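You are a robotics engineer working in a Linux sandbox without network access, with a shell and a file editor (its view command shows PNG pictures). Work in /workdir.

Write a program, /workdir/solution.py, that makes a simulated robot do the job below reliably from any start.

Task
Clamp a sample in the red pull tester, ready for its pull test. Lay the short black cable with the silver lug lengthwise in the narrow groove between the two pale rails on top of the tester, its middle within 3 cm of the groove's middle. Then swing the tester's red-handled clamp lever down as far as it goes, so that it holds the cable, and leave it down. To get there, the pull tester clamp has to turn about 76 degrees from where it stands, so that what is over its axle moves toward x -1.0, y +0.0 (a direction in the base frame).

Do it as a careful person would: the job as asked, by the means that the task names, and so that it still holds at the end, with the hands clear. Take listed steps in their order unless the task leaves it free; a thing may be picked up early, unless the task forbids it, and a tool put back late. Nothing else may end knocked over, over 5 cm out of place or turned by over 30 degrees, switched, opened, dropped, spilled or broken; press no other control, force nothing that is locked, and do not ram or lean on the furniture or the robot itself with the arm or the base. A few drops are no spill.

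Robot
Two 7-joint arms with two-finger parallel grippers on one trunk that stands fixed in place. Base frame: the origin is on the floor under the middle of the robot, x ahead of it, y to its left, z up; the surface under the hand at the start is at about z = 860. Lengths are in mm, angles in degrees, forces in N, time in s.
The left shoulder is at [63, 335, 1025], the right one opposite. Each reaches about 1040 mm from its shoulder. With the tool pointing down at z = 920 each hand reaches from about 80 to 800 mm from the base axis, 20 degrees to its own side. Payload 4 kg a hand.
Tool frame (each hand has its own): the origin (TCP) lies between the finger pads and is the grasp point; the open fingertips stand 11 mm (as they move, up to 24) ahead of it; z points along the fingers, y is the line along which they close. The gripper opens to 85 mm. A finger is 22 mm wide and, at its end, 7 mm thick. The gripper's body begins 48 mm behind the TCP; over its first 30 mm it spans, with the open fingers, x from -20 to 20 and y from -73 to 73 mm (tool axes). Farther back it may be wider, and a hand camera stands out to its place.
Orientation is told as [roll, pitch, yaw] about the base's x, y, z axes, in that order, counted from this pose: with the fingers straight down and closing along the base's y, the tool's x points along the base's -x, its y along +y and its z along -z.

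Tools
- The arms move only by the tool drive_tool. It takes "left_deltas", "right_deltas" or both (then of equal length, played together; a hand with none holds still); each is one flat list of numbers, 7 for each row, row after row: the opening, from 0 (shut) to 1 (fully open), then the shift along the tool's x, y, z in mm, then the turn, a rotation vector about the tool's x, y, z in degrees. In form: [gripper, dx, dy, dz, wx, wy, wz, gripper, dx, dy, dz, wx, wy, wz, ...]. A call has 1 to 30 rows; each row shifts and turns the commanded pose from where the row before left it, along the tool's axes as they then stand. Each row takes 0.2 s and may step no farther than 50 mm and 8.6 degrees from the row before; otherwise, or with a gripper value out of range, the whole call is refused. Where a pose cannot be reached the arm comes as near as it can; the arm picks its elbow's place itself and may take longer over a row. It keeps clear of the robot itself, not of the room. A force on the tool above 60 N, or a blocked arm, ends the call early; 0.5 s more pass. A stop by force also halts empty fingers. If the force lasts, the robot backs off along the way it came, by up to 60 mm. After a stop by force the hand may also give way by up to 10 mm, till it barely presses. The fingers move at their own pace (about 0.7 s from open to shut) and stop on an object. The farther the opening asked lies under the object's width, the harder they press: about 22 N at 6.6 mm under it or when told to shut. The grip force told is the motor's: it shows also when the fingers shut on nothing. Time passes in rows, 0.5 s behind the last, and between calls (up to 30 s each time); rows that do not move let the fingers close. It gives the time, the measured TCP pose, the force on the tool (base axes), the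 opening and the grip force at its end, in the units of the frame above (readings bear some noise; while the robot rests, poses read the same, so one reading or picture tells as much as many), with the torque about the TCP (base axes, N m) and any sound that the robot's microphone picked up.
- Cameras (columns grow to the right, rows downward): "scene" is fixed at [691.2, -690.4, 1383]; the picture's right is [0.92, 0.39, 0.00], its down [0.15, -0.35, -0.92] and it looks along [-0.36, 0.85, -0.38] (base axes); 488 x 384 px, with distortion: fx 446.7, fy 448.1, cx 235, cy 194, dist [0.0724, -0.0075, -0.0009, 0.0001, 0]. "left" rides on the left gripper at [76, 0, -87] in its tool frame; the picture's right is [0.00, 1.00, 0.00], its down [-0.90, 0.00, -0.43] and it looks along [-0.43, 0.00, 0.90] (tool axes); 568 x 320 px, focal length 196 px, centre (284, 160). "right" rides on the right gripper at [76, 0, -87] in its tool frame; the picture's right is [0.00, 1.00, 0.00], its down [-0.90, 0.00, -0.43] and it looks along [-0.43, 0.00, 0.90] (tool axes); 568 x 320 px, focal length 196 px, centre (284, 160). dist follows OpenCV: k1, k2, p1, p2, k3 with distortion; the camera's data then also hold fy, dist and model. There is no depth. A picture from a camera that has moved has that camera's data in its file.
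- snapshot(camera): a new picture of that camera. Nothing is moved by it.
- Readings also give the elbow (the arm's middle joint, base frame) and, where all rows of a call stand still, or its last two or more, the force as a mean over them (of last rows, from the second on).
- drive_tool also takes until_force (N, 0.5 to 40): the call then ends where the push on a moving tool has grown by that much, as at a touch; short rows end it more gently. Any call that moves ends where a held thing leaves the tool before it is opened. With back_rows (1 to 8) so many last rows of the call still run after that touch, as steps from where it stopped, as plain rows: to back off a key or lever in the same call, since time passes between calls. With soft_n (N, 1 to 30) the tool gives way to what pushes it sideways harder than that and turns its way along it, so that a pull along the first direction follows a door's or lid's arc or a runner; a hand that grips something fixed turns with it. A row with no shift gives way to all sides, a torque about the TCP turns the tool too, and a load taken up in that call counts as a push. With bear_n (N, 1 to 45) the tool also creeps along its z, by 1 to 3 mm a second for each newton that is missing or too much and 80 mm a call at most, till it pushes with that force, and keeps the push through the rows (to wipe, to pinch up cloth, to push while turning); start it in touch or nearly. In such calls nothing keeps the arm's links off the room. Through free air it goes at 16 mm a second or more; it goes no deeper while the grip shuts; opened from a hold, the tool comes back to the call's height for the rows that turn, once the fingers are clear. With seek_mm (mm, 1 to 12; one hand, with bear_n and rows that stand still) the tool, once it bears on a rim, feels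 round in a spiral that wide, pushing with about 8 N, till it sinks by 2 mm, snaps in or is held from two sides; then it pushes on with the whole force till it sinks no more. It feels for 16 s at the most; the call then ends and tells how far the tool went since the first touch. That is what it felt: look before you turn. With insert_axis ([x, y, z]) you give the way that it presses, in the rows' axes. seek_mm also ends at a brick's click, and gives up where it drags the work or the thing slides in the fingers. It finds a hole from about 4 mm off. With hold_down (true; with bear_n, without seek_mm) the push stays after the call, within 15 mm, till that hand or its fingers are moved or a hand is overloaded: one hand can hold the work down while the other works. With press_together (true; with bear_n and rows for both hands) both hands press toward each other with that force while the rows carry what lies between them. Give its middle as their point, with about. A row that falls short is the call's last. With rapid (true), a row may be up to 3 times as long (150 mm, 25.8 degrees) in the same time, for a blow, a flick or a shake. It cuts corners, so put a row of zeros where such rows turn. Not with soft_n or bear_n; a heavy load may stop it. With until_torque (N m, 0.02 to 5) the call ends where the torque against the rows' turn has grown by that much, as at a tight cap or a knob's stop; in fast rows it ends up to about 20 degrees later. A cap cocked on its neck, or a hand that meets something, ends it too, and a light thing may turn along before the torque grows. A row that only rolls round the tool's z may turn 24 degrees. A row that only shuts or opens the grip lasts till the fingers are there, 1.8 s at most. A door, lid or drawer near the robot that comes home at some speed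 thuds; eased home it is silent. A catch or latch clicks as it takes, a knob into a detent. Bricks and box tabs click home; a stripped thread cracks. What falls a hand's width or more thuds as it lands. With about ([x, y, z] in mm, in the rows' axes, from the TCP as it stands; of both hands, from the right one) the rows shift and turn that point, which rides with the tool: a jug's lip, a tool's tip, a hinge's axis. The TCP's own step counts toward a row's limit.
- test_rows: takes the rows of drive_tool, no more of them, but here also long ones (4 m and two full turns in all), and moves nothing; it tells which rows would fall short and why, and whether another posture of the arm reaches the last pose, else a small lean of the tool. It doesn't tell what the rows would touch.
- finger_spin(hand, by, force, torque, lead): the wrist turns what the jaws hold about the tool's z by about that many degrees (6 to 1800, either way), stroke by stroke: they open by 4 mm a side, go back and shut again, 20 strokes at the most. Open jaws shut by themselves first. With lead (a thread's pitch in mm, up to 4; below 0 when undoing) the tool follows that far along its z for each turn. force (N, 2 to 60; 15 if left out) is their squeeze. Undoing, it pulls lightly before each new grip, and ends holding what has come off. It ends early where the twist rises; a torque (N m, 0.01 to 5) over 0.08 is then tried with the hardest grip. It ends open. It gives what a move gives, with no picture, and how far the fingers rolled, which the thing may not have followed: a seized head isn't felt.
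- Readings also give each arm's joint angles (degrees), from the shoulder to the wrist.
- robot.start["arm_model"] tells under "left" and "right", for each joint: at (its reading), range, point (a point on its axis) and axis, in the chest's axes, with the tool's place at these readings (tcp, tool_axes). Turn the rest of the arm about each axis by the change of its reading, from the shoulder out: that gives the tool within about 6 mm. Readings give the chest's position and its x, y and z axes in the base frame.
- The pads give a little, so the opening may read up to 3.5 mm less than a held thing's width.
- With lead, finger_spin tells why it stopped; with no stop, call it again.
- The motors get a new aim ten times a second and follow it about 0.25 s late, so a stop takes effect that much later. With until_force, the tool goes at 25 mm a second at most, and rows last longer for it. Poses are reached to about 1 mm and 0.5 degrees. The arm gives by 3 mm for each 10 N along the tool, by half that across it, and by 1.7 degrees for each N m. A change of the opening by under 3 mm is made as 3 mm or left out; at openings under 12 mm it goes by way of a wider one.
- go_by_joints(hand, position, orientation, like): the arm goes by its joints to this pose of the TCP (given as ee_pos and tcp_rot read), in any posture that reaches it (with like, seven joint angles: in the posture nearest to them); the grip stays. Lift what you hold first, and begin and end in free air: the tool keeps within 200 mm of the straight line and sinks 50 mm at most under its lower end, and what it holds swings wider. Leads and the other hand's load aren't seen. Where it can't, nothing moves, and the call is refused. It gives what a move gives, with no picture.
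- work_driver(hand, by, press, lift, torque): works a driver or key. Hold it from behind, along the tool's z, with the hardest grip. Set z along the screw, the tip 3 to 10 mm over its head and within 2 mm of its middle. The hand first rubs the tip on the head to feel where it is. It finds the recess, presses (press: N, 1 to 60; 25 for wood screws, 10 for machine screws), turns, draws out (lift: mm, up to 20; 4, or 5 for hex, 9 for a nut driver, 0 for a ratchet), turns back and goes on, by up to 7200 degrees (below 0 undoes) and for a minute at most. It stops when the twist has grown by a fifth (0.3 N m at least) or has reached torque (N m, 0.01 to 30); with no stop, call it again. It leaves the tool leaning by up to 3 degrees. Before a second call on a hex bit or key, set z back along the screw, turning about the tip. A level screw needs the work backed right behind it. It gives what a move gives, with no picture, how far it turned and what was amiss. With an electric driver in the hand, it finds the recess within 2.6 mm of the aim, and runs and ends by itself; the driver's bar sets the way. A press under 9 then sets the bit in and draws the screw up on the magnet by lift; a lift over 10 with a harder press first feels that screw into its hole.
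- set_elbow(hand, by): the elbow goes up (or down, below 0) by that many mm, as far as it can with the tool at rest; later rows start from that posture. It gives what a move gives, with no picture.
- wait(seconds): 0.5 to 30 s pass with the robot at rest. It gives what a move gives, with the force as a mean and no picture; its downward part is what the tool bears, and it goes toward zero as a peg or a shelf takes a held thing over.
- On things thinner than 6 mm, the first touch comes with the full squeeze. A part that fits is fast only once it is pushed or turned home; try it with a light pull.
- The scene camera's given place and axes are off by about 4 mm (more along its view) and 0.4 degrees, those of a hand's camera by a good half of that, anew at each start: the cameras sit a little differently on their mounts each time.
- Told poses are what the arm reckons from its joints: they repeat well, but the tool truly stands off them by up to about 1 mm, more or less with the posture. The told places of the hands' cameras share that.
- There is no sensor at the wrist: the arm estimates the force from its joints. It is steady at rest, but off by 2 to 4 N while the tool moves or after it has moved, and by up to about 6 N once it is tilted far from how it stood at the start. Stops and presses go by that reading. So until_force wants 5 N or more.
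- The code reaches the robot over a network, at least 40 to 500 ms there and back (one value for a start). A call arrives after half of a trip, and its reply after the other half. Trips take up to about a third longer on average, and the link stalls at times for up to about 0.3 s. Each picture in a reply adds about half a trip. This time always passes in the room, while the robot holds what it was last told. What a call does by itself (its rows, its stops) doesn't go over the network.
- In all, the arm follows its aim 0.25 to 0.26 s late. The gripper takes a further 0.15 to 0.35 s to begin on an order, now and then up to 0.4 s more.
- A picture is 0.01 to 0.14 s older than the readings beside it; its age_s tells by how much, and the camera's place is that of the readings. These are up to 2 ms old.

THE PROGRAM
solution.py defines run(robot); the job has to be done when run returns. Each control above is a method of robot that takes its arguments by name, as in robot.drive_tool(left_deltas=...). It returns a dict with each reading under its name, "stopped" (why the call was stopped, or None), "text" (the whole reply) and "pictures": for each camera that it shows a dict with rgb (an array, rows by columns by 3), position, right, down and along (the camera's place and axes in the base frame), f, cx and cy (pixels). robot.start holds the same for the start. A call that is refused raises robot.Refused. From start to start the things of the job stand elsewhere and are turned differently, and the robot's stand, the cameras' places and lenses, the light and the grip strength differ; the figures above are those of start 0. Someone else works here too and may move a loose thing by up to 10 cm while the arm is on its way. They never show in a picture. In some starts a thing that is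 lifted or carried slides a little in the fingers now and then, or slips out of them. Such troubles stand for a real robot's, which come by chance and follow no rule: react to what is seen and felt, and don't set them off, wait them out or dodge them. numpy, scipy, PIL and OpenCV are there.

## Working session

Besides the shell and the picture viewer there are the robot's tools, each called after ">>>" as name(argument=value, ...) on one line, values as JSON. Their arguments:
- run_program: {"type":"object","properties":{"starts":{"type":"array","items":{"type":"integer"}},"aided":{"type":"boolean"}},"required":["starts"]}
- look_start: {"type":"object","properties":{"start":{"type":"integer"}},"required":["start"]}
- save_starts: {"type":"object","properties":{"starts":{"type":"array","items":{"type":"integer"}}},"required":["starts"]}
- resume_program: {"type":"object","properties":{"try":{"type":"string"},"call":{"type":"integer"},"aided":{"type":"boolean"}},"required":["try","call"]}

Start 0 reads:
clock: 0.0
left_ee_pos: [351.7, 134.0, 1198.0]
left_tcp_rot: [0.0, 0.0, 0.0]
left_wrist_force: [0.0, 0.0, 0.0]
left_torque: [0.0, 0.0, 0.0]
left_width: 85.2
left_grip_force: 0.1
left_joint angles: [28.3, 6.1, -6.4, 72.1, 0.7, 101.8, 145.5]
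left_elbow: [102.1, 314.0, 1443.1]
right_ee_pos: [341.2, -158.6, 1198.1]
right_tcp_rot: [0.0, 0.0, 0.0]
right_wrist_force: [0.0, 0.0, 0.0]
right_torque: [0.0, 0.0, 0.0]
right_width: 85.2
right_grip_force: 0.0
right_joint angles: [30.0, 2.9, -1.2, 75.6, 0.1, 101.5, 148.8]
right_elbow: [81.3, -324.0, 1445.2]
chest position: [0.1, 0.1, 1024.6]
chest axes: [[1.0, 0.0, 0.0], [0.0, 1.0, 0.0], [0.0, 0.0, 1.0]]
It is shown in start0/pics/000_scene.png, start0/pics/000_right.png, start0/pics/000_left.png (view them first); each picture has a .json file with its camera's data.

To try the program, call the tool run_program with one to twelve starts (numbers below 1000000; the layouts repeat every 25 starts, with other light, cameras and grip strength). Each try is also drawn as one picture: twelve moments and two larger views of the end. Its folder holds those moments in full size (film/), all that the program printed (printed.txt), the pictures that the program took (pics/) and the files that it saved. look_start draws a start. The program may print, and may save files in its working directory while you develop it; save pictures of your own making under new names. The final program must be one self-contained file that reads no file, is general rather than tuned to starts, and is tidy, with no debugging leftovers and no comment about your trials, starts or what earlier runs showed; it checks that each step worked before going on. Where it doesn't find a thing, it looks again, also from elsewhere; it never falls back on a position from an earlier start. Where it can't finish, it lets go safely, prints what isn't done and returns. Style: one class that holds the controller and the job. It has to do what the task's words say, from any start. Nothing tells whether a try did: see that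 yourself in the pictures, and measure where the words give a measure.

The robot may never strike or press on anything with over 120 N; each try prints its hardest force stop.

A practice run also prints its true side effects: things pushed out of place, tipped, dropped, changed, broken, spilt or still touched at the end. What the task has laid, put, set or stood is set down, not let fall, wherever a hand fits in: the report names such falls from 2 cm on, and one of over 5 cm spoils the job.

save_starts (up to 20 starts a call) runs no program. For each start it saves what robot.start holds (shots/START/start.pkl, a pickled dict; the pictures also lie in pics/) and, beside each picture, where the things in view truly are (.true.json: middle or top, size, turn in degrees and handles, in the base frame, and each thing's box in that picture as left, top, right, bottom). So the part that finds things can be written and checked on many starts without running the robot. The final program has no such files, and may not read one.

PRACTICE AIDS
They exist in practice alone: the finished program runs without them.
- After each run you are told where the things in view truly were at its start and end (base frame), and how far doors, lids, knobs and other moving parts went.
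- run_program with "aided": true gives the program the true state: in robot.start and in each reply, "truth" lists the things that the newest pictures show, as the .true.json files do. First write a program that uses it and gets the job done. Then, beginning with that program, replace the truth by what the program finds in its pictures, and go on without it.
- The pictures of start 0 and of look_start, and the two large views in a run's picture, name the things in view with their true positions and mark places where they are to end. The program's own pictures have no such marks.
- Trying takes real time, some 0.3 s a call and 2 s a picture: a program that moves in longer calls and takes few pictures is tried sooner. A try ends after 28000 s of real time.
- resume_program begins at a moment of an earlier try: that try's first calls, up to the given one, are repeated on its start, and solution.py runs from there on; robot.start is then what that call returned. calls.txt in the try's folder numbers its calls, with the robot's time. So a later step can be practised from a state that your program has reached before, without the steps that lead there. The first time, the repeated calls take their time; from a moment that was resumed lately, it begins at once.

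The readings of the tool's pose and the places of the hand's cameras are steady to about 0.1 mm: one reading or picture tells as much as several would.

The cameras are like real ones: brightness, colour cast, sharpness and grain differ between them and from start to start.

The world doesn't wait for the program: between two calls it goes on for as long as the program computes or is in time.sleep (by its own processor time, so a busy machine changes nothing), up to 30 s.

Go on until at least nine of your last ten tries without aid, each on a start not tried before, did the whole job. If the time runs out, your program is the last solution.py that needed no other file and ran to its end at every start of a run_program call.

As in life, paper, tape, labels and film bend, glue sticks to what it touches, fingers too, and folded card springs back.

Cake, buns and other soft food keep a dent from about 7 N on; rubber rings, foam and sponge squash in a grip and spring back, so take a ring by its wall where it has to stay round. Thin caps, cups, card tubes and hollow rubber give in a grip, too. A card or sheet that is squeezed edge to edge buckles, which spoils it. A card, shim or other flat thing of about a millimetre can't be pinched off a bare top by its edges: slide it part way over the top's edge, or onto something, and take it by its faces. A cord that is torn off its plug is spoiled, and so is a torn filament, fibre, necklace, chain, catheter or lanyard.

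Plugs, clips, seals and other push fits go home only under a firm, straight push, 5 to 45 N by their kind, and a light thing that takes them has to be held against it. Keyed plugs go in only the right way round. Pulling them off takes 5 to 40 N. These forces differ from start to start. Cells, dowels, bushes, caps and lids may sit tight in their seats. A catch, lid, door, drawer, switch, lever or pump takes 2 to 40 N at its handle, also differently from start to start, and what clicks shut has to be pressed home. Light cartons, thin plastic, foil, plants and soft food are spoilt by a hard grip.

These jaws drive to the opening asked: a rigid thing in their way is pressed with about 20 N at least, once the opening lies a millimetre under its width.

```bash
cd /workdir; ls -laR . | head -50; cat start0/pics/*.json; nproc; free -g; python3 -V; pip list 2>/dev/null
```

```text
.:
total 16
drwxr-xr-x  4 agent agent 4096 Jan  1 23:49 .
drwxr-xr-x 22 root  root  4096 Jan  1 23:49 ..
drwxr-xr-x  2 agent agent 4096 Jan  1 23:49 pics
drwxr-xr-x  3 agent agent 4096 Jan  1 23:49 start0

./pics:
total 8
drwxr-xr-x 2 agent agent 4096 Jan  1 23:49 .
drwxr-xr-x 4 agent agent 4096 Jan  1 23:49 ..

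./start0:
total 12
drwxr-xr-x 3 agent agent 4096 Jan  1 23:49 .
drwxr-xr-x 4 agent agent 4096 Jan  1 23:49 ..
drwxr-xr-x 2 agent agent 4096 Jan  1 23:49 pics

./start0/pics:
total 964
drwxr-xr-x 2 agent agent   4096 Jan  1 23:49 .
drwxr-xr-x 3 agent agent   4096 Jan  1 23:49 ..
-rw-r--r-- 1 agent agent    192 Jan  1  1970 000_left.json
-rw-r--r-- 1 agent agent 327331 Jan  1  1970 000_left.png
-rw-r--r-- 1 agent agent    194 Jan  1  1970 000_right.json
-rw-r--r-- 1 agent agent 313418 Jan  1  1970 000_right.png
-rw-r--r-- 1 agent agent    273 Jan  1  1970 000_scene.json
-rw-r--r-- 1 agent agent 319890 Jan  1  1970 000_scene.png
{"position": [275.9, 134.6, 1284.9], "right": [0.0004, 1.0, 0.0006], "down": [0.9027, -0.0006, 0.4303], "along": [0.4303, 0.0004, -0.9027], "f": 195.6, "cx": 284.0, "cy": 160.0, "age_s": 0.05}{"position": [265.8, -158.4, 1285.1], "right": [0.0005, 1.0, 0.0009], "down": [0.9028, -0.0009, 0.4299], "along": [0.4299, 0.0007, -0.9028], "f": 195.6, "cx": 284.0, "cy": 160.0, "age_s": 0.037}{"position": [691.2, -690.4, 1383.0], "right": [0.9221, 0.387, 0.0], "down": [0.1477, -0.352, -0.9242], "along": [-0.3577, 0.8522, -0.3818], "f": 446.7, "cx": 235.0, "cy": 194.0, "fy": 448.1, "dist": [0.0724, -0.0075, -0.0009, 0.0001, 0], "model": "radial", "age_s": 0.093}2
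               total        used        free      shared  buff/cache   available
Mem:               3           0           3           0           0           3
Swap:              0           0           0
Python 3.13.15
```

View /workdir/start0/pics/000_scene.png

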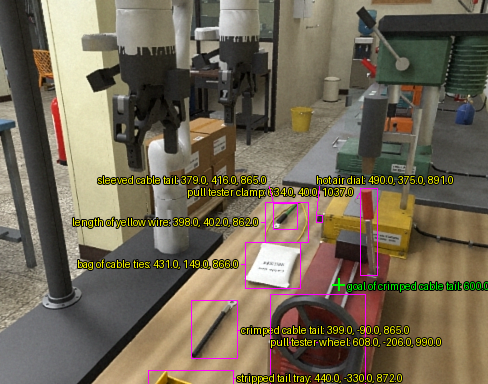

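View /workdir/start0/pics/000_right.png

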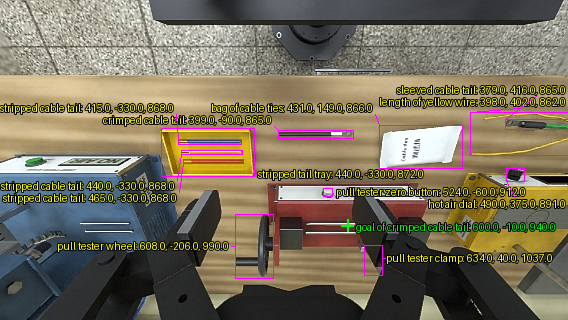

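View /workdir/start0/pics/000_left.png

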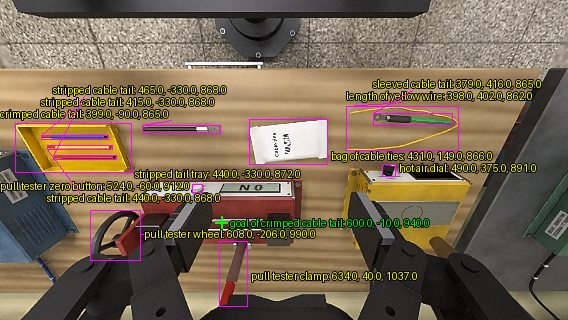

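>>> save_starts(starts=[0,1,2,3,4,5,6,7,8,9,10,11,12,13,14,15,16,17,18,19])

```text
shots/0: start.pkl, pics/000_scene.true.json, pics/000_right.true.json, pics/000_left.true.json
shots/1: start.pkl, pics/000_scene.true.json, pics/000_right.true.json, pics/000_left.true.json
shots/2: start.pkl, pics/000_scene.true.json, pics/000_right.true.json, pics/000_left.true.json
shots/3: start.pkl, pics/000_scene.true.json, pics/000_right.true.json, pics/000_left.true.json
shots/4: start.pkl, pics/000_scene.true.json, pics/000_right.true.json, pics/000_left.true.json
shots/5: start.pkl, pics/000_scene.true.json, pics/000_right.true.json, pics/000_left.true.json
shots/6: start.pkl, pics/000_scene.true.json, pics/000_right.true.json, pics/000_left.true.json
shots/7: start.pkl, pics/000_scene.true.json, pics/000_right.true.json, pics/000_left.true.json
shots/8: start.pkl, pics/000_scene.true.json, pics/000_right.true.json, pics/000_left.true.json
shots/9: start.pkl, pics/000_scene.true.json, pics/000_right.true.json, pics/000_left.true.json
shots/10: start.pkl, pics/000_scene.true.json, pics/000_right.true.json, pics/000_left.true.json
shots/11: start.pkl, pics/000_scene.true.json, pics/000_right.true.json, pics/000_left.true.json
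shots/12: start.pkl, pics/000_scene.true.json, pics/000_right.true.json, pics/000_left.true.json
shots/13: start.pkl, pics/000_scene.true.json, pics/000_right.true.json, pics/000_left.true.json
shots/14: start.pkl, pics/000_scene.true.json, pics/000_right.true.json, pics/000_left.true.json
shots/15: start.pkl, pics/000_scene.true.json, pics/000_right.true.json, pics/000_left.true.json
shots/16: start.pkl, pics/000_scene.true.json, pics/000_right.true.json, pics/000_left.true.json
shots/17: start.pkl, pics/000_scene.true.json, pics/000_right.true.json, pics/000_left.true.json
shots/18: start.pkl, pics/000_scene.true.json, pics/000_right.true.json, pics/000_left.true.json
shots/19: start.pkl, pics/000_scene.true.json, pics/000_right.true.json, pics/000_left.true.json
```

>>> look_start(start=1)

```text
clock: 0.0
left_ee_pos: [347.8, 143.1, 1198.1]
left_tcp_rot: [0.0, 0.0, 0.0]
left_wrist_force: [0.0, 0.0, 0.0]
left_torque: [0.0, 0.0, 0.0]
left_width: 85.1
left_grip_force: 0.1
left_joint angles: [26.5, 5.0, -7.2, 73.3, 0.6, 101.6, 146.5]
left_elbow: [95.0, 319.1, 1444.2]
right_ee_pos: [344.0, -152.4, 1197.8]
right_tcp_rot: [-0.1, 0.0, 0.0]
right_wrist_force: [0.0, 0.0, 0.0]
right_torque: [0.0, 0.0, 0.0]
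right_width: 85.1
right_grip_force: 0.1
right_joint angles: [30.7, 3.7, -1.3, 74.8, 0.1, 101.5, 148.1]
right_elbow: [85.9, -321.2, 1445.1]
chest position: [0.0, 0.0, 1024.9]
chest axes: [[1.0, 0.0, 0.0], [0.0, 1.0, 0.0], [0.0, 0.0, 1.0]]
pictures: runs/002_start1/pics/000_scene.png, runs/002_start1/pics/000_right.png, runs/002_start1/pics/000_left.png
```

```bash
cd /workdir; ls; ls -R shots/0 runs; cat shots/0/pics/000_scene.true.json; echo; cat shots/0/pics/000_right.true.json; python3 -c "
import pickle
s=pickle.load(open('shots/0/start.pkl','rb'))
for k,v in s.items():
    if k=='pictures':
        for c,p in v.items(): print(c,{a:(b.shape if a=='rgb' else b) for a,b in p.items()})
    else: print(k,repr(v))
"
```

```text
pics
runs
shots
start0
runs:
002_start1

runs/002_start1:
pics

runs/002_start1/pics:
000_left.json
000_left.png
000_right.json
000_right.png
000_scene.json
000_scene.png

shots/0:
pics
start.pkl

shots/0/pics:
000_left.json
000_left.png
000_left.true.json
000_right.json
000_right.png
000_right.true.json
000_scene.json
000_scene.png
000_scene.true.json
{"time_s": 0.0, "things": [{"name": "crimped cable tail", "centre": [399.0, -90.0, 865.0], "size": [169.0, 16.0, 10.0], "yaw": 90.0, "tilt": 0, "foot_top_z": [860.0, 870.0], "box": [191, 300, 237, 358]}, {"name": "pull tester groove", "top": [600.0, -10.0, 940.0], "size": [200.0, 22.0], "yaw": -90.0}, {"name": "pull tester clamp", "centre": [634.0, 40.0, 1037.0], "handles": [[625.0, 40.0, 1088.0]], "moves": "turns", "axis": [0.0, 1.0, 0.0], "pivot": [648.0, 40.0, 957.0], "now": 80.0, "shut_open": [0.0, 80.0], "box": [360, 188, 377, 275]}, {"name": "pull tester wheel", "centre": [608.0, -206.0, 990.0], "handles": [[655.0, -242.0, 990.0]], "moves": "turns", "axis": [0.0, 1.0, 0.0], "pivot": [600.0, -182.0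, 990.0], "now": 0.0, "shut_open": [0.0, 360.0], "box": [270, 294, 365, 392]}, {"name": "bag of cable ties", "centre": [431.0, 149.0, 866.0], "corners": [[378.0, 228.0, 872.0], [396.0, 61.0, 871.0], [485.0, 71.0, 867.0], [466.0, 238.0, 868.0]], "top_z": 873.0, "box": [245, 242, 300, 288]}, {"name": "pull tester zero button", "centre": [524.0, -60.0, 912.0], "handles": [[519.0, -60.0, 912.0]], "moves": "slides", "axis": [1.0, 0.0, 0.0], "now": -0.0, "shut_open": [0.0, 4.0]}, {"name": "stripped cable tail", "centre": [415.0, -330.0, 868.0], "size": [140.0, 9.0, 10.0], "yaw": -90.0, "tilt": 0, "foot_top_z": [863.0, 873.0]}, {"name": "stripped cable tail", "centre": [440.0, -330.0, 868.0], "size": [140.0, 9.0, 10.0], "yaw": -90.0, "tilt": 0, "foot_top_z": [863.0, 873.0]}, {"name": "stripped tail tray", "centre": [440.0, -330.0, 872.0], "size": [110.0, 190.0, 25.0], "yaw": -180.0, "tilt": 0, "foot_top_z": [860.0, 885.0], "box": [148, 370, 233, 394]}, {"name": "stripped cable tail", "centre": [465.0, -330.0, 868.0], "size": [140.0, 9.0, 10.0], "yaw": -90.0, "tilt": 0, "foot_top_z": [863.0, 873.0]}, {"name": "hot air dial", "centre": [490.0, 375.0, 891.0], "handles": [[483.0, 375.0, 891.0]], "moves": "turns", "axis": [1.0, 0.0, 0.0], "pivot": [500.0, 375.0, 891.0], "now": 0.0, "shut_open": [0.0, 120.0], "box": [316, 215, 322, 222]}, {"name": "length of yellow wire", "centre": [398.0, 402.0, 862.0], "corners": [[385.0, 515.0, 862.0], [365.0, 278.0, 862.0], [448.0, 283.0, 862.0], [393.0, 518.0, 862.0]], "top_z": 862.0, "box": [265, 202, 308, 242]}, {"name": "sleeved cable tail", "centre": [379.0, 416.0, 865.0], "size": [169.0, 16.0, 10.0], "yaw": -94.0, "tilt": 0, "foot_top_z": [860.0, 870.0], "box": [273, 203, 297, 229]}]}
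{"time_s": 0.0, "things": [{"name": "crimped cable tail", "centre": [399.0, -90.0, 865.0], "size": [169.0, 16.0, 10.0], "yaw": 90.0, "tilt": 0, "foot_top_z": [860.0, 870.0], "box": [278, 130, 353, 138]}, {"name": "pull tester groove", "top": [600.0, -10.0, 940.0], "size": [200.0, 22.0], "yaw": -90.0}, {"name": "pull tester clamp", "centre": [634.0, 40.0, 1037.0], "handles": [[625.0, 40.0, 1088.0]], "moves": "turns", "axis": [0.0, 1.0, 0.0], "pivot": [648.0, 40.0, 957.0], "now": 80.0, "shut_open": [0.0, 80.0], "box": [364, 245, 382, 275]}, {"name": "pull tester wheel", "centre": [608.0, -206.0, 990.0], "handles": [[655.0, -242.0, 990.0]], "moves": "turns", "axis": [0.0, 1.0, 0.0], "pivot": [600.0, -182.0, 990.0], "now": 0.0, "shut_open": [0.0, 360.0], "box": [235, 214, 273, 278]}, {"name": "bag of cable ties", "centre": [431.0, 149.0, 866.0], "corners": [[378.0, 228.0, 872.0], [396.0, 61.0, 871.0], [485.0, 71.0, 867.0], [466.0, 238.0, 868.0]], "top_z": 873.0, "box": [379, 125, 462, 168]}, {"name": "pull tester zero button", "centre": [524.0, -60.0, 912.0], "handles": [[519.0, -60.0, 912.0]], "moves": "slides", "axis": [1.0, 0.0, 0.0], "now": -0.0, "shut_open": [0.0, 4.0], "box": [323, 188, 332, 196]}, {"name": "stripped cable tail", "centre": [415.0, -330.0, 868.0], "size": [140.0, 9.0, 10.0], "yaw": -90.0, "tilt": 0, "foot_top_z": [863.0, 873.0], "box": [178, 139, 241, 144]}, {"name": "stripped cable tail", "centre": [440.0, -330.0, 868.0], "size": [140.0, 9.0, 10.0], "yaw": -90.0, "tilt": 0, "foot_top_z": [863.0, 873.0], "box": [181, 150, 242, 154]}, {"name": "stripped tail tray", "centre": [440.0, -330.0, 872.0], "size": [110.0, 190.0, 25.0], "yaw": -180.0, "tilt": 0, "foot_top_z": [860.0, 885.0], "box": [161, 128, 254, 176]}, {"name": "stripped cable tail", "centre":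 [465.0, -330.0, 868.0], "size": [140.0, 9.0, 10.0], "yaw": -90.0, "tilt": 0, "foot_top_z": [863.0, 873.0], "box": [183, 159, 243, 163]}, {"name": "hot air dial", "centre": [490.0, 375.0, 891.0], "handles": [[483.0, 375.0, 891.0]], "moves": "turns", "axis": [1.0, 0.0, 0.0], "pivot": [500.0, 375.0, 891.0], "now": 0.0, "shut_open": [0.0, 120.0], "box": [506, 168, 524, 181]}, {"name": "length of yellow wire", "centre": [398.0, 402.0, 862.0], "corners": [[385.0, 515.0, 862.0], [365.0, 278.0, 862.0], [448.0, 283.0, 862.0], [393.0, 518.0, 862.0]], "top_z": 862.0, "box": [470, 112, 568, 155]}, {"name": "sleeved cable tail", "centre": [379.0, 416.0, 865.0], "size": [169.0, 16.0, 10.0], "yaw": -94.0, "tilt": 0, "foot_top_z": [860.0, 870.0], "box": [505, 119, 568, 129]}]}stopped None
text 'clock: 0.0\nleft_ee_pos: [351.7, 134.0, 1198.0]\nleft_tcp_rot: [0.0, 0.0, 0.0]\nleft_wrist_force: [0.0, 0.0, 0.0]\nleft_torque: [0.0, 0.0, 0.0]\nleft_width: 85.2\nleft_grip_force: 0.1\nleft_joint angles: [28.3, 6.1, -6.4, 72.1, 0.7, 101.8, 145.5]\nleft_elbow: [102.1, 314.0, 1443.1]\nright_ee_pos: [341.2, -158.6, 1198.1]\nright_tcp_rot: [0.0, 0.0, 0.0]\nright_wrist_force: [0.0, 0.0, 0.0]\nright_torque: [0.0, 0.0, 0.0]\nright_width: 85.2\nright_grip_force: 0.0\nright_joint angles: [30.0, 2.9, -1.2, 75.6, 0.1, 101.5, 148.8]\nright_elbow: [81.3, -324.0, 1445.2]\nchest position: [0.1, 0.1, 1024.6]\nchest axes: [[1.0, 0.0, 0.0], [0.0, 1.0, 0.0], [0.0, 0.0, 1.0]]'
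clock 0.0
left_ee_pos [351.7, 134.0, 1198.0]
left_tcp_rot [0.0, 0.0, 0.0]
left_wrist_force [0.0, 0.0, 0.0]
left_torque [0.0, 0.0, 0.0]
left_width 85.2
left_grip_force 0.1
left_joint angles [28.3, 6.1, -6.4, 72.1, 0.7, 101.8, 145.5]
left_elbow [102.1, 314.0, 1443.1]
right_ee_pos [341.2, -158.6, 1198.1]
right_tcp_rot [0.0, 0.0, 0.0]
right_wrist_force [0.0, 0.0, 0.0]
right_torque [0.0, 0.0, 0.0]
right_width 85.2
right_grip_force 0.0
right_joint angles [30.0, 2.9, -1.2, 75.6, 0.1, 101.5, 148.8]
right_elbow [81.3, -324.0, 1445.2]
chest position [0.1, 0.1, 1024.6]
chest axes [[1.0, 0.0, 0.0], [0.0, 1.0, 0.0], [0.0, 0.0, 1.0]]
scene {'position': array([ 691.2, -690.4, 1383. ]), 'right': array([0.9221, 0.387 , 0.    ]), 'down': array([ 0.1477, -0.352 , -0.9242]), 'along': array([-0.3577,  0.8522, -0.3818]), 'f': 446.7, 'cx': 235.0, 'cy': 194.0, 'fy': 448.1, 'dist': array([ 0.0724, -0.0075, -0.0009,  0.0001,  0.    ]), 'model': 'radial', 'age_s': 0.093, 'rgb': (384, 488, 3)}
right {'position': array([ 265.8, -158.4, 1285.1]), 'right': array([5.e-04, 1.e+00, 9.e-04]), 'down': array([ 9.028e-01, -9.000e-04,  4.299e-01]), 'along': array([ 4.299e-01,  7.000e-04, -9.028e-01]), 'f': 195.6, 'cx': 284.0, 'cy': 160.0, 'age_s': 0.037, 'rgb': (320, 568, 3)}
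left {'position': array([ 275.9,  134.6, 1284.9]), 'right': array([4.e-04, 1.e+00, 6.e-04]), 'down': array([ 9.027e-01, -6.000e-04,  4.303e-01]), 'along': array([ 4.303e-01,  4.000e-04, -9.027e-01]), 'f': 195.6, 'cx': 284.0, 'cy': 160.0, 'age_s': 0.05, 'rgb': (320, 568, 3)}
arm_model {'left': {'at': [28.27, 6.15, -6.39, 72.08, 0.69, 101.79, 145.52], 'range': [[-175.0, 175.0], [-126.0, 126.0], [-175.0, 175.0], [2.0, 145.0], [-175.0, 175.0], [-117.0, 117.0], [-175.0, 175.0]], 'point': [[60.0, 330.0, -128.4], [62.5, 334.7, 0.0], [85.4, 329.7, 209.2], [101.6, 313.8, 418.4], [266.2, 193.0, 461.1], [351.6, 134.2, 482.8], [351.5, 134.0, 315.4]], 'axis': [[0.0, 0.0, -1.0], [0.4736, 0.8807, 0.0], [0.0943, -0.0507, 0.9942], [0.5681, 0.8229, -0.0119], [0.8069, -0.5541, 0.2046], [0.5661, 0.8243, -0.0001], [0.0002, -0.0003, -1.0]], 'slides': [False, False, False, False, False, False, False], 'tcp': [351.5, 133.9, 173.3], 'tool_axes': [[-1.0, 0.0, -0.0002], [0.0, 1.0, -0.0003], [0.0002, -0.0003, -1.0]]}, 'right': {'at': [29.96, 2.91, -1.24, 75.61, 0.07, 101.47, 148.79], 'range': [[-175.0, 175.0], [-126.0, 126.0], [-175.0, 175.0], [2.0, 145.0], [-175.0, 175.0], [-117.0, 117.0], [-175.0, 175.0]], 'point': [[60.0, -330.0, -128.4], [62.7, -334.7, 0.0], [75.1, -334.8, 210.1], [81.1, -324.1, 420.2], [252.5, -212.8, 461.7], [341.2, -158.9, 482.8], [341.2, -158.8, 315.3]], 'axis': [[0.0, 0.0, 1.0], [-0.4994, 0.8664, 0.0], [-0.044, -0.0254, -0.9987], [-0.518, 0.8554, 0.0011], [-0.8384, -0.5075, -0.199], [-0.5179, 0.8555, 0.0], [-0.0001, 0.0, 1.0]], 'slides': [False, False, False, False, False, False, False], 'tcp': [341.2, -158.7, 173.3], 'tool_axes': [[-1.0, 0.0003, -0.0001], [0.0003, 1.0, 0.0], [0.0001, 0.0, -1.0]]}}
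```

View /workdir/runs/002_start1/pics/000_scene.png

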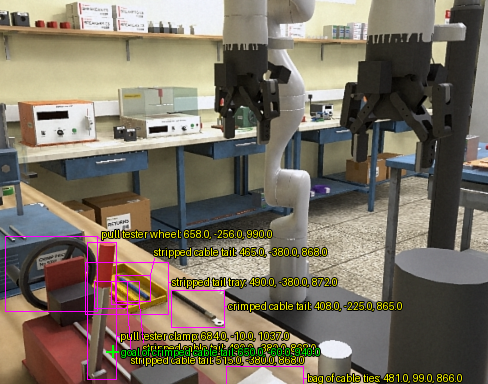

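>>> save_starts(starts=[20,21,22,23,24,25,26,27,28,29,30,31,32,33,34,35,36,37,38,39])

```text
shots/20: start.pkl, pics/000_scene.true.json, pics/000_right.true.json, pics/000_left.true.json
shots/21: start.pkl, pics/000_scene.true.json, pics/000_right.true.json, pics/000_left.true.json
shots/22: start.pkl, pics/000_scene.true.json, pics/000_right.true.json, pics/000_left.true.json
shots/23: start.pkl, pics/000_scene.true.json, pics/000_right.true.json, pics/000_left.true.json
shots/24: start.pkl, pics/000_scene.true.json, pics/000_right.true.json, pics/000_left.true.json
shots/25: start.pkl, pics/000_scene.true.json, pics/000_right.true.json, pics/000_left.true.json
shots/26: start.pkl, pics/000_scene.true.json, pics/000_right.true.json, pics/000_left.true.json
shots/27: start.pkl, pics/000_scene.true.json, pics/000_right.true.json, pics/000_left.true.json
shots/28: start.pkl, pics/000_scene.true.json, pics/000_right.true.json, pics/000_left.true.json
shots/29: start.pkl, pics/000_scene.true.json, pics/000_right.true.json, pics/000_left.true.json
shots/30: start.pkl, pics/000_scene.true.json, pics/000_right.true.json, pics/000_left.true.json
shots/31: start.pkl, pics/000_scene.true.json, pics/000_right.true.json, pics/000_left.true.json
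shots/32: start.pkl, pics/000_scene.true.json, pics/000_right.true.json, pics/000_left.true.json
shots/33: start.pkl, pics/000_scene.true.json, pics/000_right.true.json, pics/000_left.true.json
shots/34: start.pkl, pics/000_scene.true.json, pics/000_right.true.json, pics/000_left.true.json
shots/35: start.pkl, pics/000_scene.true.json, pics/000_right.true.json, pics/000_left.true.json
shots/36: start.pkl, pics/000_scene.true.json, pics/000_right.true.json, pics/000_left.true.json
shots/37: start.pkl, pics/000_scene.true.json, pics/000_right.true.json, pics/000_left.true.json
shots/38: start.pkl, pics/000_scene.true.json, pics/000_right.true.json, pics/000_left.true.json
shots/39: start.pkl, pics/000_scene.true.json, pics/000_right.true.json, pics/000_left.true.json
```

```bash
cd /workdir; cat > tab.py <<'E'
import json,pickle,glob,sys
import numpy as np
for s in range(40):
    try: st=pickle.load(open(f'shots/{s}/start.pkl','rb'))
    except: continue
    T={}
    for c in ['scene','left','right']:
        for t in json.load(open(f'shots/{s}/pics/000_{c}.true.json'))['things']:
            T.setdefault(t['name'],t)
    c=T.get('crimped cable tail',{});g=T.get('pull tester groove',{});k=T.get('pull tester clamp',{});sl=T.get('sleeved cable tail',{})
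    print(s,'cab',c.get('centre'),c.get('yaw'),c.get('size'),'gr',g.get('top'),g.get('yaw'),'piv',k.get('pivot'),k.get('axis'),k.get('now'),'slv',sl.get('centre'),'bag',T.get('bag of cable ties',{}).get('centre'),'cam',st['pictures']['scene']['position'].round(),st['left_ee_pos'],st['right_ee_pos'], st['pictures']['left']['f'], len(T))
E
python3 tab.py
cat > sheet.py <<'E'
import sys,pickle
from PIL import Image
cam=sys.argv[1]; ids=[int(a) for a in sys.argv[3:]]
ims=[Image.fromarray(pickle.load(open(f'shots/{s}/start.pkl','rb'))['pictures'][cam]['rgb']) for s in ids]
w=max(i.width for i in ims);h=max(i.height for i in ims);n=3
S=Image.new('RGB',(w*n,h*((len(ims)+n-1)//n)))
for k,i in enumerate(ims): S.paste(i,(k%n*w,k//n*h))
S.save(sys.argv[2])
E
python3 sheet.py right /tmp/r.png 0 1 2 3 4 5 6 7 8 9 10 11; python3 sheet.py scene /tmp/s.png 0 1 2 3 4 5 6 7 8;python3 sheet.py left /tmp/l.png 0 1 2 3 4 5 6 7 8 9 10 11
```

```text
0 cab [399.0, -90.0, 865.0] 90.0 [169.0, 16.0, 10.0] gr [600.0, -10.0, 940.0] -90.0 piv [648.0, 40.0, 957.0] [0.0, 1.0, 0.0] 80.0 slv [379.0, 416.0, 865.0] bag [431.0, 149.0, 866.0] cam [ 691. -690. 1383.] [351.7, 134.0, 1198.0] [341.2, -158.6, 1198.1] 195.6 11
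1 cab [408.0, -225.0, 865.0] 90.0 [169.0, 16.0, 10.0] gr [650.0, -60.0, 940.0] -90.0 piv [698.0, -10.0, 957.0] [0.0, 1.0, 0.0] 80.0 slv [429.0, 366.0, 865.0] bag [481.0, 99.0, 866.0] cam [ 903.  523. 1315.] [347.8, 143.1, 1198.1] [344.0, -152.4, 1197.8] 195.6 11
2 cab [419.0, -43.0, 865.0] 90.0 [169.0, 16.0, 10.0] gr [650.0, -10.0, 940.0] -90.0 piv [698.0, 40.0, 957.0] [0.0, 1.0, 0.0] 80.0 slv None bag [481.0, 149.0, 866.0] cam [ 691. -700. 1397.] [356.0, 120.0, 1198.1] [347.5, -143.4, 1197.7] 195.6 10
3 cab [302.0, -305.0, 865.0] 90.0 [169.0, 16.0, 10.0] gr [600.0, -60.0, 940.0] -90.0 piv [648.0, -10.0, 957.0] [0.0, 1.0, 0.0] 80.0 slv [379.0, 366.0, 865.0] bag [431.0, 99.0, 866.0] cam [ -315. -1503.  1579.] [360.1, 108.3, 1198.1] [323.2, -192.5, 1230.7] 195.6 11
4 cab [340.0, -121.0, 865.0] 90.0 [169.0, 16.0, 10.0] gr [650.0, -10.0, 940.0] -90.0 piv [698.0, 40.0, 957.0] [0.0, 1.0, 0.0] 80.0 slv [429.0, 416.0, 865.0] bag [481.0, 149.0, 866.0] cam [ 902.  588. 1307.] [343.5, 153.8, 1198.1] [329.5, -181.6, 1198.3] 195.6 11
5 cab [416.0, 63.0, 865.0] 90.0 [169.0, 16.0, 10.0] gr [650.0, -10.0, 940.0] -90.0 piv [698.0, 40.0, 957.0] [0.0, 1.0, 0.0] 80.0 slv None bag [481.0, 149.0, 866.0] cam [ 101.  724. 1267.] [346.7, 147.3, 1236.6] [360.0, -110.4, 1198.3] 195.6 8
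6 cab [464.0, -94.0, 865.0] 90.0 [169.0, 16.0, 10.0] gr [650.0, -60.0, 940.0] -90.0 piv [698.0, -10.0, 957.0] [0.0, 1.0, 0.0] 80.0 slv [429.0, 366.0, 865.0] bag [481.0, 100.0, 866.0] cam [ 817.  579. 1408.] [358.3, 113.3, 1198.2] [350.2, -138.4, 1198.1] 195.6 11
7 cab [421.0, -52.0, 865.0] 90.0 [169.0, 16.0, 10.0] gr [650.0, 40.0, 940.0] -90.0 piv [698.0, 90.0, 957.0] [0.0, 1.0, 0.0] 80.0 slv [429.0, 466.0, 865.0] bag [481.0, 199.0, 866.0] cam [ -54.  669. 1252.] [384.5, 251.9, 1198.1] [357.7, -114.8, 1229.4] 195.6 11
8 cab [297.0, 84.0, 865.0] 90.0 [169.0, 16.0, 10.0] gr [600.0, -10.0, 940.0] -90.0 piv [648.0, 40.0, 957.0] [0.0, 1.0, 0.0] 80.0 slv [379.0, 416.0, 865.0] bag [431.0, 149.0, 866.0] cam [  11. -999. 1568.] [338.4, 163.7, 1198.1] [352.4, -129.7, 1232.3] 195.6 11
9 cab [341.0, 40.0, 865.0] 90.0 [169.0, 16.0, 10.0] gr [600.0, -10.0, 940.0] -90.0 piv [648.0, 40.0, 957.0] [0.0, 1.0, 0.0] 80.0 slv [379.0, 416.0, 865.0] bag [431.0, 149.0, 866.0] cam [  54.  717. 1256.] [350.7, 136.1, 1198.4] [342.2, -156.0, 1198.1] 195.6 11
10 cab [538.0, -132.0, 865.0] 90.0 [169.0, 16.0, 10.0] gr [650.0, -10.0, 940.0] -90.0 piv [698.0, 40.0, 957.0] [0.0, 1.0, 0.0] 80.0 slv [429.0, 416.0, 865.0] bag [481.0, 149.0, 866.0] cam [ 852. -637. 1386.] [346.0, 147.7, 1198.3] [329.5, -181.5, 1198.3] 195.6 11
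11 cab [335.0, -16.0, 865.0] 90.0 [169.0, 16.0, 10.0] gr [600.0, 40.0, 940.0] -90.0 piv [648.0, 90.0, 957.0] [0.0, 1.0, 0.0] 80.0 slv None bag [431.0, 199.0, 866.0] cam [ 844.  631. 1335.] [337.4, 165.0, 1198.3] [358.2, -114.6, 1197.9] 195.6 10
12 cab [308.0, -292.0, 865.0] 90.0 [169.0, 16.0, 10.0] gr [600.0, -10.0, 940.0] -90.0 piv [648.0, 40.0, 957.0] [0.0, 1.0, 0.0] 80.0 slv None bag [431.0, 149.0, 866.0] cam [ 118.  633. 1389.] [363.6, 96.3, 1197.8] [326.8, -185.8, 1198.5] 195.6 9
13 cab [430.0, -181.0, 865.0] 90.0 [169.0, 16.0, 10.0] gr [700.0, -60.0, 940.0] -90.0 piv [748.0, -10.0, 957.0] [0.0, 1.0, 0.0] 80.0 slv None bag [531.0, 99.0, 866.0] cam [  680. -1137.  1519.] [358.7, 114.0, 1230.7] [334.2, -174.0, 1235.2] 195.6 5
14 cab [299.0, -120.0, 865.0] 90.0 [169.0, 16.0, 10.0] gr [600.0, 40.0, 940.0] -90.0 piv [648.0, 90.0, 957.0] [0.0, 1.0, 0.0] 80.0 slv None bag [431.0, 199.0, 866.0] cam [  56.  730. 1309.] [346.7, 145.7, 1198.0] [357.8, -116.0, 1198.2] 195.6 9
15 cab [290.0, -65.0, 865.0] 90.0 [169.0, 16.0, 10.0] gr [600.0, -10.0, 940.0] -90.0 piv [648.0, 40.0, 957.0] [0.0, 1.0, 0.0] 80.0 slv None bag [431.0, 149.0, 866.0] cam [  -41. -1094.  1376.] [357.4, 117.8, 1197.7] [354.2, -126.5, 1197.8] 195.6 10
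16 cab [433.0, -171.0, 865.0] 90.0 [169.0, 16.0, 10.0] gr [650.0, -60.0, 940.0] -90.0 piv [698.0, -10.0, 957.0] [0.0, 1.0, 0.0] 80.0 slv [429.0, 366.0, 865.0] bag [481.0, 99.0, 866.0] cam [ 806. -704. 1417.] [363.6, 96.9, 1197.9] [329.5, -180.9, 1197.4] 195.6 11
17 cab [487.0, -110.0, 865.0] 90.0 [169.0, 16.0, 10.0] gr [650.0, -60.0, 940.0] -90.0 piv [698.0, -10.0, 957.0] [0.0, 1.0, 0.0] 80.0 slv [429.0, 366.0, 865.0] bag [481.0, 99.0, 866.0] cam [ 482. -752. 1342.] [344.9, 148.4, 1198.6] [332.9, -175.1, 1198.0] 195.6 11
18 cab [360.0, -91.0, 865.0] 90.0 [169.0, 16.0, 10.0] gr [600.0, -10.0, 940.0] -90.0 piv [648.0, 40.0, 957.0] [0.0, 1.0, 0.0] 80.0 slv [379.0, 416.0, 865.0] bag [431.0, 149.0, 866.0] cam [ 644.  691. 1378.] [339.7, 161.4, 1198.3] [345.4, -149.0, 1197.9] 195.6 11
19 cab [412.0, -319.0, 865.0] 90.0 [169.0, 16.0, 10.0] gr [650.0, -60.0, 940.0] -90.0 piv [698.0, -10.0, 957.0] [0.0, 1.0, 0.0] 80.0 slv [429.0, 366.0, 865.0] bag [481.0, 100.0, 866.0] cam [ 619. -873. 1420.] [358.6, 115.1, 1197.5] [301.8, -224.6, 1257.8] 195.6 9
20 cab [380.0, 101.0, 865.0] 90.0 [169.0, 16.0, 10.0] gr [650.0, -60.0, 940.0] -90.0 piv [698.0, -10.0, 957.0] [0.0, 1.0, 0.0] 80.0 slv [429.0, 366.0, 865.0] bag [481.0, 99.0, 866.0] cam [ 817. -633. 1374.] [334.9, 170.8, 1197.8] [333.7, -173.8, 1222.2] 195.6 11
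21 cab [344.0, -54.0, 865.0] 90.0 [169.0, 16.0, 10.0] gr [650.0, -60.0, 940.0] -90.0 piv [698.0, -10.0, 957.0] [0.0, 1.0, 0.0] 80.0 slv [429.0, 366.0, 865.0] bag [481.0, 99.0, 866.0] cam [ 575. -753. 1396.] [341.3, 158.7, 1197.8] [330.8, -180.1, 1197.9] 195.6 11
22 cab [376.0, -16.0, 865.0] 90.0 [169.0, 16.0, 10.0] gr [650.0, -10.0, 940.0] -90.0 piv [698.0, 40.0, 957.0] [0.0, 1.0, 0.0] 80.0 slv [429.0, 416.0, 865.0] bag [481.0, 149.0, 866.0] cam [ 751. -658. 1344.] [334.8, 169.9, 1198.0] [362.2, -101.5, 1229.5] 195.6 11
23 cab [400.0, -186.0, 865.0] 90.0 [169.0, 16.0, 10.0] gr [650.0, -60.0, 940.0] -90.0 piv [698.0, -10.0, 957.0] [0.0, 1.0, 0.0] 80.0 slv [429.0, 366.0, 865.0] bag [481.0, 99.0, 866.0] cam [ 369. -854. 1295.] [356.6, 120.3, 1197.6] [326.8, -186.0, 1219.8] 195.6 11
24 cab [332.0, 135.0, 865.0] 90.0 [169.0, 16.0, 10.0] gr [600.0, 40.0, 940.0] -90.0 piv [648.0, 90.0, 957.0] [0.0, 1.0, 0.0] 80.0 slv [379.0, 466.0, 865.0] bag [431.0, 200.0, 866.0] cam [ 705. -611. 1329.] [316.2, 203.1, 1198.0] [371.1, -61.2, 1198.2] 195.6 11
25 cab [399.0, -89.0, 865.0] 90.0 [169.0, 16.0, 10.0] gr [600.0, -10.0, 940.0] -90.0 piv [648.0, 40.0, 957.0] [0.0, 1.0, 0.0] 80.0 slv [379.0, 416.0, 865.0] bag [431.0, 150.0, 866.0] cam [  91. -703. 1254.] [328.8, 180.7, 1198.0] [335.4, -170.2, 1226.4] 195.6 11
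26 cab [408.0, -224.0, 865.0] 90.0 [169.0, 16.0, 10.0] gr [650.0, -60.0, 940.0] -90.0 piv [698.0, -10.0, 957.0] [0.0, 1.0, 0.0] 80.0 slv None bag [481.0, 100.0, 866.0] cam [ 891.  509. 1346.] [359.7, 109.1, 1229.3] [325.7, -187.9, 1197.7] 195.6 10
27 cab [419.0, -42.0, 865.0] 90.0 [169.0, 16.0, 10.0] gr [650.0, -10.0, 940.0] -90.0 piv [698.0, 40.0, 957.0] [0.0, 1.0, 0.0] 80.0 slv None bag [481.0, 150.0, 866.0] cam [ 116. -660. 1366.] [338.0, 165.7, 1228.5] [359.9, -109.3, 1234.3] 195.6 8
28 cab [302.0, -305.0, 865.0] 90.0 [169.0, 16.0, 10.0] gr [600.0, -60.0, 940.0] -90.0 piv [648.0, -10.0, 957.0] [0.0, 1.0, 0.0] 80.0 slv None bag [431.0, 99.0, 866.0] cam [ -90. -861. 1314.] [371.7, 56.2, 1198.1] [329.6, -181.9, 1198.2] 195.6 10
29 cab [340.0, -121.0, 865.0] 90.0 [169.0, 16.0, 10.0] gr [650.0, -10.0, 940.0] -90.0 piv [698.0, 40.0, 957.0] [0.0, 1.0, 0.0] 80.0 slv None bag [481.0, 149.0, 866.0] cam [ 864. -646. 1404.] [354.2, 128.1, 1198.8] [337.6, -165.6, 1198.2] 195.6 10
30 cab [416.0, 63.0, 865.0] 90.0 [169.0, 16.0, 10.0] gr [650.0, -10.0, 940.0] -90.0 piv [698.0, 40.0, 957.0] [0.0, 1.0, 0.0] 80.0 slv None bag [481.0, 149.0, 866.0] cam [ 738. -702. 1302.] [349.8, 138.6, 1219.7] [346.8, -146.6, 1197.7] 195.6 9
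31 cab [464.0, -94.0, 865.0] 90.0 [169.0, 16.0, 10.0] gr [650.0, -60.0, 940.0] -90.0 piv [698.0, -10.0, 957.0] [0.0, 1.0, 0.0] 80.0 slv [429.0, 366.0, 865.0] bag [481.0, 100.0, 866.0] cam [ 415. -796. 1287.] [358.2, 114.5, 1198.2] [319.2, -198.6, 1198.0] 195.6 11
32 cab [421.0, -52.0, 865.0] 90.0 [169.0, 16.0, 10.0] gr [650.0, 40.0, 940.0] -90.0 piv [698.0, 90.0, 957.0] [0.0, 1.0, 0.0] 80.0 slv None bag [481.0, 199.0, 866.0] cam [ 180.  754. 1242.] [347.3, 144.8, 1225.1] [358.8, -113.3, 1197.9] 195.6 8
33 cab [297.0, 84.0, 865.0] 90.0 [169.0, 16.0, 10.0] gr [600.0, -10.0, 940.0] -90.0 piv [648.0, 40.0, 957.0] [0.0, 1.0, 0.0] 80.0 slv [379.0, 416.0, 865.0] bag [431.0, 149.0, 866.0] cam [ -54. 1112. 1277.] [339.5, 162.2, 1197.2] [357.3, -116.3, 1235.6] 195.6 11
34 cab [341.0, 40.0, 865.0] 90.0 [169.0, 16.0, 10.0] gr [600.0, -10.0, 940.0] -90.0 piv [648.0, 40.0, 957.0] [0.0, 1.0, 0.0] 80.0 slv [379.0, 416.0, 865.0] bag [431.0, 149.0, 866.0] cam [ 661.  702. 1406.] [320.6, 195.4, 1197.3] [344.9, -150.4, 1197.7] 195.6 11
35 cab [538.0, -132.0, 865.0] 90.0 [169.0, 16.0, 10.0] gr [650.0, -10.0, 940.0] -90.0 piv [698.0, 40.0, 957.0] [0.0, 1.0, 0.0] 80.0 slv [429.0, 416.0, 865.0] bag [481.0, 149.0, 866.0] cam [ 108. -668. 1273.] [343.8, 153.0, 1198.0] [329.3, -181.5, 1197.9] 195.6 11
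36 cab [335.0, -16.0, 865.0] 90.0 [169.0, 16.0, 10.0] gr [600.0, 40.0, 940.0] -90.0 piv [648.0, 90.0, 957.0] [0.0, 1.0, 0.0] 80.0 slv [379.0, 466.0, 865.0] bag [431.0, 199.0, 866.0] cam [ -38. 1122. 1363.] [383.0, 254.1, 1198.1] [358.4, -113.3, 1223.8] 195.6 11
37 cab [308.0, -292.0, 865.0] 90.0 [169.0, 16.0, 10.0] gr [600.0, -10.0, 940.0] -90.0 piv [648.0, 40.0, 957.0] [0.0, 1.0, 0.0] 80.0 slv None bag [431.0, 149.0, 866.0] cam [-102. -830. 1313.] [360.9, 106.1, 1198.2] [342.1, -154.7, 1198.1] 195.6 9
38 cab [430.0, -181.0, 865.0] 90.0 [169.0, 16.0, 10.0] gr [700.0, -60.0, 940.0] -90.0 piv [748.0, -10.0, 957.0] [0.0, 1.0, 0.0] 80.0 slv None bag [531.0, 99.0, 866.0] cam [ 927. -704. 1352.] [365.1, 88.9, 1198.4] [332.0, -176.3, 1197.8] 195.6 10
39 cab [299.0, -120.0, 865.0] 90.0 [169.0, 16.0, 10.0] gr [600.0, 40.0, 940.0] -90.0 piv [648.0, 90.0, 957.0] [0.0, 1.0, 0.0] 80.0 slv None bag [431.0, 199.0, 866.0] cam [ 705.  685. 1390.] [319.6, 198.7, 1220.9] [350.4, -137.5, 1197.9] 195.6 10
```

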